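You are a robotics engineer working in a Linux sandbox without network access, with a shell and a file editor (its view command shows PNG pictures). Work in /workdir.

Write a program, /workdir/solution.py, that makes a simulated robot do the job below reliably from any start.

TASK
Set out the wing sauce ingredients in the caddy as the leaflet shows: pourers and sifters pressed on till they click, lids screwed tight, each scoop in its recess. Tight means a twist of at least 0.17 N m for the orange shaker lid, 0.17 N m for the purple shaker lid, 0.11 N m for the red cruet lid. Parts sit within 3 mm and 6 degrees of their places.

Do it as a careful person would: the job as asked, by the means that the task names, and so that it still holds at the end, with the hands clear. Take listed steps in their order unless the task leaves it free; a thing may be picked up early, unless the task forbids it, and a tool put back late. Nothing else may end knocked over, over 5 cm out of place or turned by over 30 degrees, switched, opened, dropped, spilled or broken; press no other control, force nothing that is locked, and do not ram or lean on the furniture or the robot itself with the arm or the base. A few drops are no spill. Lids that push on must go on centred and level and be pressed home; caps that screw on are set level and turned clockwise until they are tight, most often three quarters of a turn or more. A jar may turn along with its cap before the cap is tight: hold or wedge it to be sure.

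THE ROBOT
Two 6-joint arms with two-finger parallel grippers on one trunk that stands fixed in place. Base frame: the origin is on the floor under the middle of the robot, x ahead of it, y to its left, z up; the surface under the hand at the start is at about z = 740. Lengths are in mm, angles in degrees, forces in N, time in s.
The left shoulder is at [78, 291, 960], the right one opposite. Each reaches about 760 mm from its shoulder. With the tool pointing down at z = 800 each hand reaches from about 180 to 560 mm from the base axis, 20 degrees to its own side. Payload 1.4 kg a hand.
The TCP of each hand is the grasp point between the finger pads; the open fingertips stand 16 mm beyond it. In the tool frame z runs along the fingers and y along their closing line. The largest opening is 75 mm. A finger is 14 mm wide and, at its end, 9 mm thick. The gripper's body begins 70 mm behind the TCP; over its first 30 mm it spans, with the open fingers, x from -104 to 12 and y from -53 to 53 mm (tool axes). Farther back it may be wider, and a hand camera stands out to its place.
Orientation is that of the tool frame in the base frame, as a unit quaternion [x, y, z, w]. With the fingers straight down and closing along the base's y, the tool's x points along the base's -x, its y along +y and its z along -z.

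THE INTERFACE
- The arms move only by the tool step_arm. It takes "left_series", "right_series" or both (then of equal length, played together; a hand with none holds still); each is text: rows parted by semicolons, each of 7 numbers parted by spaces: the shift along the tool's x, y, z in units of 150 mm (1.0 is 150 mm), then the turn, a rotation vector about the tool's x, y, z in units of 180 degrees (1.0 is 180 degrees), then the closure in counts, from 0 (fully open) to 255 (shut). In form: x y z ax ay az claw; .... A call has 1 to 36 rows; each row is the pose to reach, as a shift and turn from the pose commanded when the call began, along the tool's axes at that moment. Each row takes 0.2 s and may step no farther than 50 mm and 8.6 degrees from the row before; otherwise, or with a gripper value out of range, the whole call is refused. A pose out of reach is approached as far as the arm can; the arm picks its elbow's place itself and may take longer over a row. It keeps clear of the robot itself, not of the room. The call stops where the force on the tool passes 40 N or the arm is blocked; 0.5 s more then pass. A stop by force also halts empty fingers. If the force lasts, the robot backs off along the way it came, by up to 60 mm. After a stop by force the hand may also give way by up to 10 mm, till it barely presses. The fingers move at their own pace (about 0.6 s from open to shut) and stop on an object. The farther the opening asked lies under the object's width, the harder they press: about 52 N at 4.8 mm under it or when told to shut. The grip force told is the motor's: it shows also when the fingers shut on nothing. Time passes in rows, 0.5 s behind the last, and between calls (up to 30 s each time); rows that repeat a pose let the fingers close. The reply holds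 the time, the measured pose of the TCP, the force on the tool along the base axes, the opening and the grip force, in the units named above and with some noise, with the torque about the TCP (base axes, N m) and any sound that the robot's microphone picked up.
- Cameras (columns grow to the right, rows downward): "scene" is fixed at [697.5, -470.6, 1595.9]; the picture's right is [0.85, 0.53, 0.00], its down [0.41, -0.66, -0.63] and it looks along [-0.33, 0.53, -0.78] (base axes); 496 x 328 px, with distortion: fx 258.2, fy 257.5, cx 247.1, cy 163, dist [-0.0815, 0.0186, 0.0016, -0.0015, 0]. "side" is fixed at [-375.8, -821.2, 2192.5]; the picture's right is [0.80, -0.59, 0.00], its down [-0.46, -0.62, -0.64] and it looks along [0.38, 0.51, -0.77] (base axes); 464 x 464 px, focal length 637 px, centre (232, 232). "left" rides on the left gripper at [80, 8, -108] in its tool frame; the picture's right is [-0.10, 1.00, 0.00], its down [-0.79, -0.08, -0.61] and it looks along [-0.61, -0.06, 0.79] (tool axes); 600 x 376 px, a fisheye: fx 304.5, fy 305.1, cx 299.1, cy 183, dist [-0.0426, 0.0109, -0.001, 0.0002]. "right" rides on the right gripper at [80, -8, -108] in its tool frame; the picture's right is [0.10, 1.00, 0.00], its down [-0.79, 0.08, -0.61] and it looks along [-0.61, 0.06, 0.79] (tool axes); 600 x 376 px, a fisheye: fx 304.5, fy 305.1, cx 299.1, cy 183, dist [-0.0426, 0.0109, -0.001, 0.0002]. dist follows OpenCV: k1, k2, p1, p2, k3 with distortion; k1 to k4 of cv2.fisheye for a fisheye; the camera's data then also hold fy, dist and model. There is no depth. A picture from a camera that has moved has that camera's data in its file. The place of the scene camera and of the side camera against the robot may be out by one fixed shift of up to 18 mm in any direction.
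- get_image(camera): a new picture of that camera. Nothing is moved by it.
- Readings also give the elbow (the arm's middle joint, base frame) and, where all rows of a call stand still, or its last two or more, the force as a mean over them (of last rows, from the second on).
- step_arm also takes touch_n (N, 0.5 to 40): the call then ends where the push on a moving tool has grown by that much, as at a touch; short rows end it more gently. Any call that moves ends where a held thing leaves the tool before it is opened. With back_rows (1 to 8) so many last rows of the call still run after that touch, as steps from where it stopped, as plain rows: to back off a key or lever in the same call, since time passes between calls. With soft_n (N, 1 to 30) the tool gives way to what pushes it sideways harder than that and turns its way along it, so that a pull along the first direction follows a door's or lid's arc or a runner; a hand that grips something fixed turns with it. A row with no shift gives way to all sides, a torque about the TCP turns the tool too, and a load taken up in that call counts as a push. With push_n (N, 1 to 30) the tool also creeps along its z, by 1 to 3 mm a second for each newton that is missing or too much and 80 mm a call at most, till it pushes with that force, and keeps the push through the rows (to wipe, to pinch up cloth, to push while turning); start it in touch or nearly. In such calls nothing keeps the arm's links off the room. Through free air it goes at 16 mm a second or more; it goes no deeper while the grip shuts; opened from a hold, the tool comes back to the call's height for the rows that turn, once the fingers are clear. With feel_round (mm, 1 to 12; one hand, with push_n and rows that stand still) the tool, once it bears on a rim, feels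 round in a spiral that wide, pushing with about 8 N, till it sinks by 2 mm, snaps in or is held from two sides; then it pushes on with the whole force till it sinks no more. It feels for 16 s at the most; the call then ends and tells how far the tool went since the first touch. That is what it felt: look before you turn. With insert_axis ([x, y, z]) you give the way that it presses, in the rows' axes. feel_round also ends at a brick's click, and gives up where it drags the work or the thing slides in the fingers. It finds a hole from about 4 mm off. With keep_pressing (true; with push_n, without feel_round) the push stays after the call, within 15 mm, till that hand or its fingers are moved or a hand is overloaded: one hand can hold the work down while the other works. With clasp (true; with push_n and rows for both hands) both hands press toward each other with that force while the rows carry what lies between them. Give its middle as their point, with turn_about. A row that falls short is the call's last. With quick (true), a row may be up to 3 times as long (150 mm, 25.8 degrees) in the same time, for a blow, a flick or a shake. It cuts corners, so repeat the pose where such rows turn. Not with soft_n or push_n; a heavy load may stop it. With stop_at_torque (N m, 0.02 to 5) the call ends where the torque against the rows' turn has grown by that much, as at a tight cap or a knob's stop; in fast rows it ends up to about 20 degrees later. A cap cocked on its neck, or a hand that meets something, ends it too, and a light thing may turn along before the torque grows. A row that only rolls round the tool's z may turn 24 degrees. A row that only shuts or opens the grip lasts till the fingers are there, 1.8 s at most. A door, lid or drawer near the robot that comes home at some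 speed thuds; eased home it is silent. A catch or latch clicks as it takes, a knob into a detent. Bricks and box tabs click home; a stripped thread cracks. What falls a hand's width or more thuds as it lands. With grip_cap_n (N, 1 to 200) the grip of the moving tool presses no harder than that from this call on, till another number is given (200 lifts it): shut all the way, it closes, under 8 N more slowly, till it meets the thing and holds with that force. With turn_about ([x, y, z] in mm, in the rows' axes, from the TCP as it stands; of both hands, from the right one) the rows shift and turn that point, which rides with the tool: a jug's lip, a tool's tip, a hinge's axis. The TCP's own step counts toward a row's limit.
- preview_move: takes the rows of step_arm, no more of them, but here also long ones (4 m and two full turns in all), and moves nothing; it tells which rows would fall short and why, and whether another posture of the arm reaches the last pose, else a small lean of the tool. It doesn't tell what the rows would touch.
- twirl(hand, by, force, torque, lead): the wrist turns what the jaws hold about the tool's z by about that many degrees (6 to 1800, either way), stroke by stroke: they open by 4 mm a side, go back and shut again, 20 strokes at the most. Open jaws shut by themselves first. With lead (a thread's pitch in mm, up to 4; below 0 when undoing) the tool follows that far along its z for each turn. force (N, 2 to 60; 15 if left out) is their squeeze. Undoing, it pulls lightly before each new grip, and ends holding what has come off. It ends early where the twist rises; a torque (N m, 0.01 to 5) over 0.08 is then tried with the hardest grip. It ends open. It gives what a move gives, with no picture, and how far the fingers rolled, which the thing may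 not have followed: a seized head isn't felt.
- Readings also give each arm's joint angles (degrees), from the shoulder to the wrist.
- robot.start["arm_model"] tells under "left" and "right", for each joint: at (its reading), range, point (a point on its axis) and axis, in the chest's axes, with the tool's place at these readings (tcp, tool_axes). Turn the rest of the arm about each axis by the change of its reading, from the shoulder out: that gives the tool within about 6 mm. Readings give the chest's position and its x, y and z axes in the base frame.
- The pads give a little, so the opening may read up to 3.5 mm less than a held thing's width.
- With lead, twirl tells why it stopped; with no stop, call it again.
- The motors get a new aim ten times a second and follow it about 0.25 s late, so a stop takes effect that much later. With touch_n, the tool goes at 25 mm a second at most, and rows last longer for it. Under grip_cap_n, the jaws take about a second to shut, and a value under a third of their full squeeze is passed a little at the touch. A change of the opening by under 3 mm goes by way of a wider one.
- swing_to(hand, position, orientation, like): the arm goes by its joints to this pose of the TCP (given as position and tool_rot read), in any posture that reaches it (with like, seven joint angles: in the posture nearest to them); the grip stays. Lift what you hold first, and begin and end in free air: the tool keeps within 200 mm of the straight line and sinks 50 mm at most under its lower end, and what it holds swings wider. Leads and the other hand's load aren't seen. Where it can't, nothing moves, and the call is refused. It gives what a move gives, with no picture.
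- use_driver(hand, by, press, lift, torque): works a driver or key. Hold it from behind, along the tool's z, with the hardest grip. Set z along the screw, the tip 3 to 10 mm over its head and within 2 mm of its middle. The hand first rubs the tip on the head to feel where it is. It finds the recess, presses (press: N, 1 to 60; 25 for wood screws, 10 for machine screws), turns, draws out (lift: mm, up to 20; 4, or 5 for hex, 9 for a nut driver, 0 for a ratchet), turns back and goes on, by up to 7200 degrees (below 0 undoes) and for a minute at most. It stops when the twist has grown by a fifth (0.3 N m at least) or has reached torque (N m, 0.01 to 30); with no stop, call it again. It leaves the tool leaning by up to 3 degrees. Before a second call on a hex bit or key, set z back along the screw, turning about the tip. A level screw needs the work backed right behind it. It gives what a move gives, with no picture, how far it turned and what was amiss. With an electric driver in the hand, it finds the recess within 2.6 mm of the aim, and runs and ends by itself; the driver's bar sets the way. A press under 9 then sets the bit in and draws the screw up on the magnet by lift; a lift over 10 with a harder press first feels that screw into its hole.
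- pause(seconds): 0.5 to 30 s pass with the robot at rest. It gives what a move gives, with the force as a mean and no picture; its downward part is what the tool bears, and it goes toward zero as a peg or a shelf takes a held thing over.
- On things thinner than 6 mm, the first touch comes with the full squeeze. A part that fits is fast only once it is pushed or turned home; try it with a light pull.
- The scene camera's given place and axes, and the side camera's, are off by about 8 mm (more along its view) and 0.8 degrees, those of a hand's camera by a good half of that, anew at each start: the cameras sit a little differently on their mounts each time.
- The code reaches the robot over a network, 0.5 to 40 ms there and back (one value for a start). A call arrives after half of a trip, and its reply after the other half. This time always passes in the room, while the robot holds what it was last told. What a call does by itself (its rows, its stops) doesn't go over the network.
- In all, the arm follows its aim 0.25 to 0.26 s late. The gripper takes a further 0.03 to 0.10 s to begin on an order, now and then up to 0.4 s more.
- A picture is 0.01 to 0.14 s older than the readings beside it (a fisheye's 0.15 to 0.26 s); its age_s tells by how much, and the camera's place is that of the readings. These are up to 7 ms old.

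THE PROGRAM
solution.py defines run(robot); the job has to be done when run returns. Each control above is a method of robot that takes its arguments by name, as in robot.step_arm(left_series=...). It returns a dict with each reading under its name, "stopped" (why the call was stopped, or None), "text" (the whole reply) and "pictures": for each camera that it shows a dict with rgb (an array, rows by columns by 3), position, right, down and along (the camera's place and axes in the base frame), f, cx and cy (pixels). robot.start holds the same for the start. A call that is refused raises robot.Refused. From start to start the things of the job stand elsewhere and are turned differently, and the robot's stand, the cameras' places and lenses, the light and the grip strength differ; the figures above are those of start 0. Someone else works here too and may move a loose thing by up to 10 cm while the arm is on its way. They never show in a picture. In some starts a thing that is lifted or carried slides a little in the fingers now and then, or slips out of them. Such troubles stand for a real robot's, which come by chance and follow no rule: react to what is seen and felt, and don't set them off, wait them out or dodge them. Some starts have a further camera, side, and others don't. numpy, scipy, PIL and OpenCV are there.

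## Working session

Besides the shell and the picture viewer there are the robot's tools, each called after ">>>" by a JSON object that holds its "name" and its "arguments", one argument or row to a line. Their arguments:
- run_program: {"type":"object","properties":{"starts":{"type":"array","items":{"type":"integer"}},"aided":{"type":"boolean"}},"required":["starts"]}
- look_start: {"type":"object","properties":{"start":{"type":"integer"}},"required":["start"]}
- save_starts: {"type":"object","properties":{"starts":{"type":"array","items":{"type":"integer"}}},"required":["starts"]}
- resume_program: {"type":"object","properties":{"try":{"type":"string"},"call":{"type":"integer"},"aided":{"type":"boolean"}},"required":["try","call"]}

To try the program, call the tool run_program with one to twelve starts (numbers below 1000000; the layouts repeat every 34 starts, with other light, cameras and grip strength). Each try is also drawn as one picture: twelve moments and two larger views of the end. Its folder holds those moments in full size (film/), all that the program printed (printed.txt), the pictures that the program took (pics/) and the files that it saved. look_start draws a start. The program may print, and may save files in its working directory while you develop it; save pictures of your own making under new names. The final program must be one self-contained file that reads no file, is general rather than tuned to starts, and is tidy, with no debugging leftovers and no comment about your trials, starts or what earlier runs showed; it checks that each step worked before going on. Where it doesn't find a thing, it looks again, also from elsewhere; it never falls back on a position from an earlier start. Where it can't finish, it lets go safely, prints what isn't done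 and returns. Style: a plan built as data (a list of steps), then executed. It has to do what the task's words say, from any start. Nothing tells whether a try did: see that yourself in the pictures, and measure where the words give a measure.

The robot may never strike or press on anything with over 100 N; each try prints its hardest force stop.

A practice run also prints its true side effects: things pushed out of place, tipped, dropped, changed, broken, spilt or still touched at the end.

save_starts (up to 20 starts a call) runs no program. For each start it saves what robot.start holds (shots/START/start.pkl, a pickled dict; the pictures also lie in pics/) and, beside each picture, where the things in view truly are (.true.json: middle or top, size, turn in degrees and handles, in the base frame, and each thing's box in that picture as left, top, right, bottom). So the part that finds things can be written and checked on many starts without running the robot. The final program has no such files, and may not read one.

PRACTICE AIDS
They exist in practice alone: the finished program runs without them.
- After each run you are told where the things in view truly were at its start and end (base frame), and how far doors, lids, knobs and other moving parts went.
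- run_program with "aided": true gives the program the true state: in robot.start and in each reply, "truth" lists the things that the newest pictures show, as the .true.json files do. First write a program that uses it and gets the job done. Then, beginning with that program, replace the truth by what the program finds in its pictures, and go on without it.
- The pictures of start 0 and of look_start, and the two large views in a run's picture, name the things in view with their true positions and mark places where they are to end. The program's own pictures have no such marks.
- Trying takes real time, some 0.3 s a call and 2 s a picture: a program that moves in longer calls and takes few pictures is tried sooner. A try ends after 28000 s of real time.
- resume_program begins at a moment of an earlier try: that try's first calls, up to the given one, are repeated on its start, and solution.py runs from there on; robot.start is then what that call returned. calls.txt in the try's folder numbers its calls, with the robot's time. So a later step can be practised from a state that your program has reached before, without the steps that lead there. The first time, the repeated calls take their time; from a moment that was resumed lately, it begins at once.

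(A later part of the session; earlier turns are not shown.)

>>> {"name": "run_program", "arguments": {
  "starts": [0],
  "aided": true
}}

```text
start 0: the program ran to its end; ended at 2600 s after 1492 calls; force stops 0; side effects: cd scoop ginger is still touched; picture: runs/030_start0/film.png
truly, at the start (base frame, mm): bamboo caddy middle [380.0, 159.0, 757.0], turned -91.0 degrees; soy cruet middle [434.0, 489.0, 805.0], turned -63.0 degrees; vinegar cruet middle [303.0, 439.0, 807.0], turned 92.0 degrees; ginger shaker middle [295.0, 616.0, 784.0], turned 0.0 degrees; garlic shaker middle [614.0, 501.0, 787.0], turned -62.0 degrees; maple cruet middle [528.0, 499.0, 808.0], turned 59.0 degrees; half tablespoon scoop middle [345.0, -57.0, 752.0], turned -99.0 degrees; half teaspoon scoop middle [402.0, -312.0, 748.0], turned -61.0 degrees; teaspoon scoop middle [264.0, -183.0, 752.0], turned -73.0 degrees; tablespoon scoop middle [220.0, -35.0, 750.0], turned -180.0 degrees; blue pourer middle [277.0, -313.0, 754.0], turned 118.0 degrees; beige pourer middle [528.0, -92.0, 758.0], turned 131.0 degrees; yellow sifter middle [528.0, -316.0, 745.0], turned -118.0 degrees; orange shaker lid middle [540.0, 106.0, 750.0], turned 82.0 degrees; white sifter middle [455.0, -72.0, 749.0], turned -90.0 degrees; purple shaker lid middle [620.0, -169.0, 750.0], turned -39.0 degrees
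truly, at the end (base frame, mm): bamboo caddy middle [380.0, 159.0, 757.0], turned -91.0 degrees; soy cruet middle [456.0, 283.0, 811.0], turned -99.0 degrees; vinegar cruet middle [455.0, 222.0, 813.0], turned 52.0 degrees; ginger shaker middle [453.0, 147.0, 804.0], turned -91.0 degrees; garlic shaker middle [452.0, 91.0, 799.0], turned -91.0 degrees; maple cruet middle [450.0, 29.0, 814.0], turned 87.0 degrees; half tablespoon scoop middle [338.0, 224.0, 761.0], turned -91.0 degrees; half teaspoon scoop middle [332.0, 161.0, 774.0], turned -90.0 degrees; teaspoon scoop middle [332.0, 99.0, 764.0], turned -95.0 degrees; tablespoon scoop middle [220.0, -35.0, 750.0], turned -180.0 degrees; blue pourer middle [456.0, 283.0, 876.0], turned -43.0 degrees; beige pourer middle [455.0, 222.0, 880.0], turned 120.0 degrees; yellow sifter middle [336.0, 177.0, 763.0], turned -148.0 degrees; orange shaker lid middle [540.0, 106.0, 750.0], turned 82.0 degrees; white sifter middle [452.0, 86.0, 844.0], turned -59.0 degrees; purple shaker lid middle [452.0, 86.0, 843.0], turned -89.0 degrees
line 2220, in <lambda>
    new=lambda *a,**k: f(old,*a,**k)
                       ~^^^^^^^^^^^^
  File "solution.py", line 2273, in _
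    r=old(crew,action,step,tries)
  File "solution.py", line 2119, in persist
    action(crew, step)
    ~~~~~~^^^^^^^^^^^^
  File "solution.py", line 1965, in set_in
    placing = bring(crew, step)
  File "solution.py", line 1942, in bring
    placing.approach()
    ~~~~~~~~~~~~~~~~^^
  File "solution.py", line 2220, in <lambda>
    new=lambda *a,**k: f(old,*a,**k)
                       ~^^^^^^^^^^^^
  File "solution.py", line 2252, in _
    finally: say(f'  {name} off {s.offset.round(1)} push {s.arm.push:.1f} heard {s.arm.heard!r} stop {s.arm.stop}',stance_of(s.arm.hand,s.arm.tool)[3:].round(0) if name=='approach' else '',tstr(s.held.kind.name))
                                 ^^^^^^^^
  File "solution.py", line 1847, in offset
    return twist(inverse(self.room.caddy @ self.seat) @ self.arm.tool @ self.held.frame)
  File "solution.py", line 93, in twist
    return np.concatenate([frame[..., :3, 3], turn_vector(frame[..., :3, :3])], -1)
                                              ~~~~~~~~~~~^^^^^^^^^^^^^^^^^^^^
  File "solution.py", line 56, in turn_vector
    flat = Rotation.from_matrix(rot.reshape(-1, 3, 3)).as_rotvec(degrees=True)
           ~~~~~~~~~~~~~~~~~~~~^^^^^^^^^^^^^^^^^^^^^^^
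  File "scipy/spatial/transform/_rotation.pyx", line 1159, in scipy.spatial.transform._rotation.Rotation.from_matrix
    u, s, vh = gufunc(a, signature=signature)
               ~~~~~~^^^^^^^^^^^^^^^^^^^^^^^^
    raise LinAlgError("SVD did not converge")
numpy.linalg.LinAlgError: SVD did not converge
END soy [ 0.6 -0.4  0. ] yaw 0 tilt 0 | END vinegar [-0.4 -0.3  0. ] yaw 0 tilt 0 | END ginger [13.6 -1.  10. ] yaw 0 tilt 31 | END garlic [ 3.6 -1.   2. ] yaw 0 tilt 6 | END maple [-0.3 -1.9  0. ] yaw -2 tilt 0 | END blue [ 0.6 -0.4  0. ] yaw 0 tilt 0 | END beige [-0.4 -0.3  0. ] yaw -0 tilt 0 | END white [ 8.6 -0.9  0.3] yaw -0 tilt 6 | END purple [ 8.6 -0.9 -1.6] yaw 0 tilt 6 | END hTB [-0.4  1.2  1. ] yaw 0 tilt 0 | END ts [ 0.8 -1.8  4. ] yaw -4 tilt 3 | 
LEFT ['yellow', 'orange', 'hts', 'TB'] calls 1492 cpu 339
```

```bash
cd /workdir; wc runs/030_start0/printed.txt; head -150 runs/030_start0/printed.txt | cut -c1-200
```

```text
  852 14325 71321 runs/030_start0/printed.txt
74 survey [372. 162. -91.] trays 2 leaf True soy:4 vinegar:2 maple:5 ginger:5 garlic:7 blue:2 beige:1 yellow:3 white:2 red:? orange:1 purple:2 hts:2 ts:2 hTB:4 TB:3 cpu 86
CK 74 survey
CK 74 before garlic shaker
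74 take garlic left
77    caddy --
77    see garlic ok sup 0.62 seen 0.93 ch [-2.5 -2.3  0.3  0.  -0.  -0.4] lean 0.1 err [-2.8  1.7  0.3]
77    see maple NO sup 0.63 seen 0.17 ch [0. 0. 0. 0. 0. 0.] lean 0.0 err [-3.7  0.8  0.3]
82    see garlic ok sup 0.56 seen 0.92 ch [-0.1  1.2  1.  -0.1  0.1  0.1] lean 0.1 err [-3.8  1.1  1.3]
84   closed off [1.  0.1 1. ] opening 42.2 / 43.4 F [0.3 0.1 0.5]
86    see garlic ok sup 0.52 seen 0.78 ch [ 0.1 -0.3  0.1  0.1  0.1  0.3] lean 0.2 err [-4.5  1.2  1.6]
87   taken stance [605. 507. 874.  -2.  32.] open 42.2 in hand [48.9  0.1 85.3] F [-0.8 -0.3 -2.8] true [-347.  229.   33.] yaw 29 tilt 0
90    caddy sup 0.92 seen 0.16 surprise 1.5 d [ 0.6  0.6 -1.1 -0.1 -0.  -0.1]
90    see garlic ok sup 0.54 seen 0.90 ch [-0.3  0.1  0.2  0.  -0.  -0.2] lean 0.4 err [ 0.6  2.7 -1.4]
93    caddy sup 0.96 seen 0.22 surprise 0.8 d [ 0.5  0.6  0.2  0.  -0.  -0.1]
93    see garlic ok sup 0.57 seen 0.90 ch [-0.2  0.   0.1  0.   0.  -0. ] lean 0.3 err [ 0.7  3.7 -1.5]
98   approach off [ 0.2 -0.1 28.2 -0.  -0.1  0. ] push 0.0 heard '' stop None [17. 32.] true [61.8 70.1 40. ] yaw -1 tilt 1
106   descend off [ 2.2 -1.1 -1.7 -0.2 -0.2 -0.1] push 1.8 heard '' stop None  true [61.8 72.1 10. ] yaw -1 tilt 1
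108   let_go off [ 0.3  0.8 -2.4  0.2 -0.1  0.1] push -0.2 heard '' stop None  true [62.7 73.1 10. ] yaw -1 tilt 0
111    caddy sup 0.95 seen 0.20 surprise 1.1 d [-0.2  0.2  0.   0.   0.   0. ]
111    see garlic ok sup 0.60 seen 0.90 ch [-0.   0.  -0.1 -0.  -0.  -0.6] lean 0.0 err [ 0.3  1.1 -0.1]
111   left True [-0.   0.  -0.1 -0.  -0.  -0.7] true [62.7 73.1 10. ] yaw -1 tilt 0 seat [63.1 74.2 10. ]
111 STEP set_in garlic shaker True 37 calls cpu 5
CK 111 before vinegar cruet
111 take vinegar left
114    caddy sup 0.87 seen 0.55 surprise 2.1 d [ 2.6 -1.3  0.5 -0.1 -0.3 -0. ]
114    see vinegar ok sup 0.69 seen 1.00 ch [-1.8 -0.4  0.4 -0.  -0.1 -0. ] lean 0.1 err [ 0.8 -2.4  0.4]
118    see vinegar ok sup 0.79 seen 1.00 ch [ 0.3 -0.3  0.3 -0.  -0.  -0. ] lean 0.1 err [ 1.1 -2.1  0.7]
121   closed off [-1.2  0.3 -1.8] opening 23.8 / 24.7 F [ 0.1 -0.2  0.4]
123    see vinegar ok sup 0.77 seen 0.75 ch [ 0.3 -0.3  0.1 -0.1 -0.1 -0. ] lean 0.1 err [ 0.7 -2.5  0.7]
124   taken stance [289. 442. 896.  -2.  10.] open 23.8 in hand [ 18.   -0.6 116.7] F [ 0.2  0.2 -2.5] true [-280.6  -80.9   37. ] yaw -177 tilt 0
127    caddy sup 0.92 seen 0.57 surprise 0.6 d [-0.6  0.2 -0.2  0.   0.1  0.1]
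127    see vinegar ok sup 0.77 seen 0.75 ch [ 0.3  0.1 -0.   0.  -0.1 -0. ] lean 0.6 err [ 0.2 -1.3  1.3]
130    caddy sup 0.92 seen 0.62 surprise 0.6 d [-0.2 -0.3 -0.2 -0.   0.  -0. ]
130    see vinegar ok sup 0.82 seen 0.74 ch [ 0.2  0.1 -0.1  0.  -0.1 -0. ] lean 0.1 err [-0.1 -1.3  0.6]
134   approach off [-0.2 -0.3 27.8 -0.  -0.1  0.1] push 0.3 heard '' stop None [ 0. 10.] true [-64.3  73.9  37. ] yaw 143 tilt 0
141   descend off [-0.5 -0.2  0.1 -0.  -0.1  0.1] push 5.3 heard '' stop None  true [-64.3  73.9  10. ] yaw 143 tilt 0
143   let_go off [-0.9 -0.4 -0.   0.1  0.1 -0. ] push -0.1 heard '' stop None  true [-64.3  72.9  10. ] yaw 142 tilt 0
146    caddy sup 0.90 seen 0.62 surprise 0.6 d [-0.2  0.3 -0.   0.   0.   0. ]
146    see vinegar ok sup 0.83 seen 0.89 ch [-1.2 -0.2 -0.1  0.  -0.2 -0. ] lean 0.2 err [-0.2  0.2 -0.1]
146   left True [-1.2 -0.2 -0.1  0.  -0.2 -0.1] true [-64.3  72.9  10. ] yaw 142 tilt 0 seat [-63.9  74.2  10. ]
146 STEP set_in vinegar cruet True 35 calls cpu 5
CK 146 before soy cruet
146 take soy left
149    caddy sup 0.94 seen 0.10 surprise 0.6 d [ 0.7  0.   0.4  0.  -0.  -0. ]
149    see soy ok sup 0.72 seen 1.00 ch [-0.  -0.1 -0.4 -0.1 -0.2 -0. ] lean 0.2 err [-0.  -1.6 -0.4]
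153    see soy ok sup 0.70 seen 1.00 ch [ 0.2 -0.3  0.1  0.  -0.1  0. ] lean 0.2 err [ 0.3 -1.4 -0.3]
156   closed off [-1.7 -1.  -2. ] opening 18.0 / 19.3 F [-0.6 -0.7 -0.2]
158    see soy ok sup 0.73 seen 0.74 ch [ 0.3  0.   0.2  0.  -0.1  0. ] lean 0.3 err [-0.4 -1.6 -0.3]
159   taken stance [421. 493. 894.   2.   9.] open 18.0 in hand [ 15.6  -0.4 116.9] F [-0.4 -0.2 -2.6] true [-331.9   50.2   35. ] yaw 28 tilt 0
162    caddy sup 0.88 seen 0.60 surprise 0.2 d [-0.1  0.2  0.1  0.  -0.   0. ]
162    see soy ok sup 0.73 seen 0.74 ch [-0.   0.   0.   0.  -0.1  0. ] lean 0.5 err [ 0.7 -0.7 -0.4]
165    caddy sup 0.89 seen 0.62 surprise 0.6 d [ 0.1 -0.4  0.  -0.  -0.  -0. ]
165    see soy ok sup 0.75 seen 0.74 ch [ 0.  0. -0.  0. -0. -0.] lean 0.2 err [ 0.4 -1.1  0. ]
168   approach off [ 0.1  0.4 27.9 -0.  -0.  -0.1] push 0.3 heard '' stop None [-4.  9.] true [-126.3   74.8   38. ] yaw -8 tilt 1
175   descend off [ 0.4  0.1 -0.5  0.1 -0.2  0. ] push 5.2 heard '' stop None  true [-126.3   73.8   10. ] yaw -8 tilt 0
177   let_go off [-0.8 -0.3 -2.1 -0.1  0.1 -0. ] push 0.1 heard '' stop None  true [-126.3   73.8   10. ] yaw -8 tilt 0
180    caddy sup 0.87 seen 0.64 surprise 0.8 d [-0.3  0.2 -0.1  0.   0.   0. ]
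180    see soy ok sup 0.76 seen 0.87 ch [-0.9 -0.3 -0.1  0.1 -0.2 -0. ] lean 0.2 err [ 0.1 -0.5 -0.1]
180   left True [-0.9 -0.3 -0.1  0.1 -0.2  0. ] true [-126.3   73.8   10. ] yaw -8 tilt 0 seat [-125.9   74.2   10. ]
180 STEP set_in soy cruet True 34 calls cpu 6
CK 180 before ginger shaker
180 take ginger left
183    caddy --
183    see ginger ok sup 0.64 seen 1.00 ch [-1.8 -1.8 -2.5 -0.   0.   0.7] lean 0.0 err [-1.6 -1.3 -2.5]
188    see ginger ok sup 0.59 seen 1.00 ch [ 0.2  0.3  0.5 -0.   0.  -0.1] lean 0.1 err [-1.9 -1.1 -2.1]
190   closed off [-1.2 -0.3  1.3] opening 33.8 / 36.1 F [-0.3 -0.4  1.8]
192    see ginger ok sup 0.58 seen 0.86 ch [ 1.2 -0.1 -0.1 -0.3  0.1  0.4] lean 0.3 err [-0.9 -0.4 -1.8]
193   taken stance [281. 622. 864. -25.  10.] open 33.8 in hand [12.1 -0.9 91.6] F [ 0.1 -0.1 -1.9] true [-458.5  -92.    33. ] yaw 91 tilt 1
196    caddy sup 0.91 seen 0.46 surprise 0.8 d [-0.1 -0.8 -0.1 -0.1  0.  -0. ]
196    see ginger ok sup 0.66 seen 0.86 ch [ 0.2  0.1 -0.3 -0.  -0.  -0.1] lean 0.4 err [ 1.5  1.1 -2.6]
199    caddy sup 0.88 seen 0.49 surprise 0.8 d [-0.3  0.2  0.  -0.   0.   0. ]
199    see ginger ok sup 0.67 seen 0.83 ch [ 0.1  0.1 -0.2 -0.   0.  -0.1] lean 0.1 err [ 1.5  1.6 -2.5]
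200   approach off [ 0.   0.1 27.8  0.1 -0.1 -0.1] push 0.1 heard '' stop None [-43.  10.] true [-5.3 71.9 41. ] yaw -1 tilt 2
208   descend off [ 1.   2.  -2.7  0.5 -0.2 -0.1] push 3.3 heard '' stop None  true [-4.3 72.9 10. ] yaw -1 tilt 2
210   let_go off [ 0.6  1.9 -2.4  0.3 -0.2  0.1] push -0.1 heard '' stop None  true [-3.3 73.  10. ] yaw -1 tilt 0
213    caddy sup 0.92 seen 0.44 surprise 1.1 d [-0.3 -0.5 -0.2 -0.1  0.  -0. ]
213    see ginger ok sup 0.73 seen 0.89 ch [ 1.4  0.2 -3.8 -0.2  0.3 -0.6] lean 0.4 err [ 1.8  1.4 -3.8]
213   left True [ 1.4  0.2 -3.8 -0.2  0.3 -0.6] true [-3.3 73.  10. ] yaw -1 tilt 0 seat [-2.9 74.2 10. ]
ginger shaker: it does not sit right
214 take ginger left
217    caddy sup 0.88 seen 0.43 surprise 1.2 d [-0.6  0.2 -0.1  0.   0.   0. ]
217    see ginger ok sup 0.74 seen 0.83 ch [ 0.8 -0.3 -1.2  0.   0.  -0.1] lean 0.4 err [ 2.6  1.1 -5. ]
221    see ginger ok sup 0.68 seen 0.72 ch [-0.   0.5  0.1 -0.1 -0.   0.2] lean 0.4 err [ 2.6  1.5 -4.9]
224   closed off [ 1.3 -0.1  2.7] opening 33.7 / 36.1 F [ 0.5 -0.   1.8]
226    see ginger ok sup 0.68 seen 0.60 ch [ 0.4 -0.3 -0.   0.1  0.1  1.6] lean 0.6 err [ 2.1  0.7 -4.8]
227   taken stance [445. 164. 873. -52.  10.] open 33.7 in hand [15.8 -0.9 92.3] F [ 0.1 -0.3 -2.1] true [-3.3 73.  44. ] yaw 6 tilt 0
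230    caddy sup 0.90 seen 0.46 surprise 0.5 d [-0.   0.1 -0.1  0.   0.   0. ]
230    see ginger ok sup 0.62 seen 0.90 ch [-0.2  0.1 -0.   0.1  0.   0. ] lean 0.2 err [ 2.6  1.1 -4.1]
233    caddy sup 0.90 seen 0.46 surprise 0.7 d [-0.1  0.2  0.1  0.  -0.   0. ]
233    see ginger ok sup 0.61 seen 0.85 ch [ 0.  0. -0.  0.  0.  0.] lean 0.2 err [ 2.8  1.1 -4.3]
235   approach off [-0.2  0.1 28.   0.  -0.   0.1] push -0.1 heard '' stop None [-53.  11.] true [-6.3 71.9 42. ] yaw 5 tilt 1
238   descend off [ 1.6  2.4 17.5  0.5 -0.4 -0. ] push 0.7 heard '' stop None  true [-4.3 73.9 32. ] yaw 4 tilt 1
238   STIR (4, 2.0)
244   descend off [ 2.   2.1 -4.   0.4 -0.4 -0. ] push 4.1 heard '' stop None  true [-3.3 73.  10. ] yaw 4 tilt 1
246   let_go off [ 1.7  0.9 -4.   0.3 -0.4 -0. ] push 0.3 heard '' stop None  true [-3.3 74.  10. ] yaw 4 tilt 0
249    caddy sup 0.93 seen 0.40 surprise 1.4 d [ 0.4 -0.4  0.2 -0.  -0.  -0. ]
249    see ginger ok sup 0.73 seen 0.81 ch [ 1.6  0.1 -3.9 -0.6  0.5  3. ] lean 0.8 err [ 2.   0.4 -3.9]
249   left True [ 1.6  0.1 -3.9 -0.6  0.5  3. ] true [-3.3 74.  10. ] yaw 4 tilt 0 seat [-2.9 74.2 10. ]
ginger shaker: it does not sit right
250 take ginger left
253    caddy sup 0.88 seen 0.44 surprise 0.7 d [-0.2  0.1  0.   0.   0.   0. ]
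253    see ginger ok sup 0.75 seen 0.86 ch [ 0.4  0.3 -0.9  0.   0.   1.4] lean 0.8 err [ 2.5  0.7 -4.8]
257    see ginger ok sup 0.70 seen 0.81 ch [ 0.3 -0.   1.  -0.   0.1  0.2] lean 0.8 err [ 2.7  0.6 -3.8]
260   closed off [ 0.3 -0.1  2.2] opening 33.8 / 36.1 F [-0.2  0.1  1.4]
262    see ginger ok sup 0.69 seen 0.71 ch [ 0.1 -0.1 -0.2  0.2  0.   0.8] lean 0.9 err [ 1.2  1.  -3.9]
263   taken stance [446. 163. 873. -47.  10.] open 33.8 in hand [16.3 -1.  92. ] F [-0.1 -0.  -2. ] true [-2.3 74.  43. ] yaw 5 tilt 1
266    caddy sup 0.90 seen 0.46 surprise 0.9 d [-0.3  0.  -0.3 -0.   0.  -0. ]
266    see ginger ok sup 0.63 seen 0.90 ch [-0.   0.1 -0.1  0.1  0.   0.1] lean 0.4 err [ 2.7  0.1 -3. ]
269    caddy sup 0.90 seen 0.45 surprise 0.7 d [-0.2 -0.1 -0.  -0.   0.   0. ]
269    see ginger ok sup 0.64 seen 0.85 ch [ 0.   0.1 -0.1  0.1  0.   0.1] lean 0.2 err [ 2.5  0.2 -4. ]
272   approach off [ 0.2 -0.2 28.7  0.1 -0.1  0. ] push 0.2 heard '' stop None [-53.  11.] true [-6.3 71.9 43. ] yaw 0 tilt 1
275   descend off [ 1.5  2.6 17.3  0.4 -0.3  0.1] push 2.8 heard '' stop None  true [-4.3 74.9 32. ] yaw 0 tilt 2
275   STIR (4, 2.0)
280   descend off [ 1.6  0.5 -4.2  0.2 -0.3 -0.1] push 4.3 heard '' stop None  true [-4.3 72.9 10. ] yaw -1 tilt 1
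282   let_go off [ 0.8  0.  -4.9 -0.1 -0.2 -0.1] push -0.1 heard '' stop None  true [-3.3 74.  10. ] yaw -1 tilt 0
285    caddy sup 0.89 seen 0.43 surprise 0.7 d [ 0.2  0.1  0.2  0.  -0.  -0. ]
285    see ginger ok sup 0.73 seen 0.81 ch [ 1.2  1.2 -3.9  0.3  0.4 -0.6] lean 0.5 err [ 1.6  1.5 -3.9]
285   left True [ 1.2  1.2 -3.9  0.3  0.4 -0.6] true [-3.3 74.  10. ] yaw -1 tilt 0 seat [-2.9 74.2 10. ]
ginger shaker: it does not sit right
286 take ginger left
289    caddy sup 0.86 seen 0.46 surprise 0.5 d [ 0.1  0.1  0.1  0.  -0.  -0. ]
289    see ginger ok sup 0.73 seen 0.89 ch [ 0.1  0.4 -0.9 -0.  -0.  -0.2] lean 0.5 err [ 1.7  1.8 -4.8]
293    see ginger ok sup 0.68 seen 0.84 ch [-0.1  0.4  0.7 -0.1  0.   0.1] lean 0.5 err [ 1.6  2.2 -4.1]
295   closed off [ 1.7 -0.4  3.2] opening 33.7 / 36.1 F [-0.7  0.3  1.9]
297    see ginger ok sup 0.68 seen 0.75 ch [ 0.8  0.1  0.2 -0.   0.3  3.1] lean 0.7 err [ 1.2  2.5 -3.9]
298   taken stance [446. 165. 875. -42.  10.] open 33.7 in hand [16.2 -0.6 92.5] F [ 0.3 -0.2 -1.7] true [-4.3 72.9 44. ] yaw 6 tilt 1
301    caddy sup 0.88 seen 0.47 surprise 0.8 d [-0.1 -0.1 -0.2 -0.   0.  -0. ]
301    see ginger ok sup 0.66 seen 0.91 ch [ 0.3 -0.1 -0.1 -0.1 -0.1  0.7] lean 0.3 err [ 1.6  2.2 -3.4]
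304    caddy sup 0.88 seen 0.48 surprise 0.6 d [-0.1  0.1  0.1  0.   0.   0. ]
304    see ginger ok sup 0.63 seen 0.89 ch [ 0.1 -0.  -0.1 -0.  -0.   0.2] lean 0.1 err [ 2.2  1.4 -3.6]
306   approach off [-0.1  0.4 27.5  0.1  0.1  0.1] push -0.1 heard '' stop None [-46.  11.] true [-6.3 71.9 41. ] yaw 2 tilt 1
314   descend off [ 1.3  2.9 -3.8  0.4 -0.2 -0.1] push 4.3 heard '' stop None  true [-4.3 73.9 10. ] yaw 2 tilt 1
316   let_go off [ 1.1  0.2 -3.4  0.  -0.2 -0.1] push -0.1 heard '' stop None  true [-3.3 73.  10. ] yaw 2 tilt 0
319    caddy sup 0.88 seen 0.45 surprise 0.7 d [ 0.3 -0.1  0.1  0.  -0.  -0. ]
319    see ginger ok sup 0.74 seen 0.85 ch [ 1.4  0.4 -3.6 -0.2  0.4  1.7] lean 0.4 err [ 1.7  1.7 -3.6]
319   left True [ 1.4  0.4 -3.6 -0.2  0.4  1.6] true [-3.3 73.  10. ] yaw 2 tilt 0 seat [-2.9 74.2 10. ]
ginger shaker: it does not sit right
320 take ginger left
323    caddy sup 0.89 seen 0.44 surprise 0.5 d [-0.  -0.2  0.  -0.   0.  -0. ]
323    see ginger ok sup 0.73 seen 0.85 ch [ 0.5 -0.1 -1.   0.   0.   0.4] lean 0.4 err [ 2.2  1.5 -4.6]
327    see ginger ok sup 0.67 seen 0.78 ch [ 0.3 -0.1  0.8  0.   0.1  0.3] lean 0.5 err [ 2.6  1.5 -3.9]
329   closed off [ 0.8 -1.2  2.5] opening 33.6 / 36.1 F [-0.1 -0.   2. ]
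331    see ginger ok sup 0.70 seen 0.68 ch [0.9 0.2 0.1 0.1 0.3 2.5] lean 0.9 err [ 1.5  1.3 -4.7]
332   taken stance [444. 163. 873. -49.  10.] open 33.6 in hand [16.6 -0.4 91.8] F [-0.3  0.1 -1.8] true [-3.3 72.  43. ] yaw 5 tilt 1
335    caddy sup 0.92 seen 0.46 surprise 0.7 d [-0.2  0.2 -0.2  0.   0.   0. ]
335    see ginger ok sup 0.64 seen 0.90 ch [-0.2  0.4  0.1  0.2  0.1 -0.5] lean 0.4 err [ 2.6  1.1 -3.7]
338    caddy sup 0.92 seen 0.45 surprise 0.8 d [-0.2 -0.2  0.  -0.   0.   0. ]
338    see ginger ok sup 0.60 seen 0.85 ch [ 0.1  0.  -0.   0.1  0.  -0. ] lean 0.2 err [ 2.8  1.3 -4. ]
342   approach off [-0.3 -0.5 27.6  0.  -0.  -0. ] push 0.0 heard '' stop None [-54.  11.] true [-6.3 71.9 41. ] yaw 0 tilt 1
350   descend off [ 1.9  0.7 -3.7  0.3 -0.5 -0.1] push 5.5 heard '' stop None  true [-4.3 72.9 10. ] yaw 0 tilt 1
```

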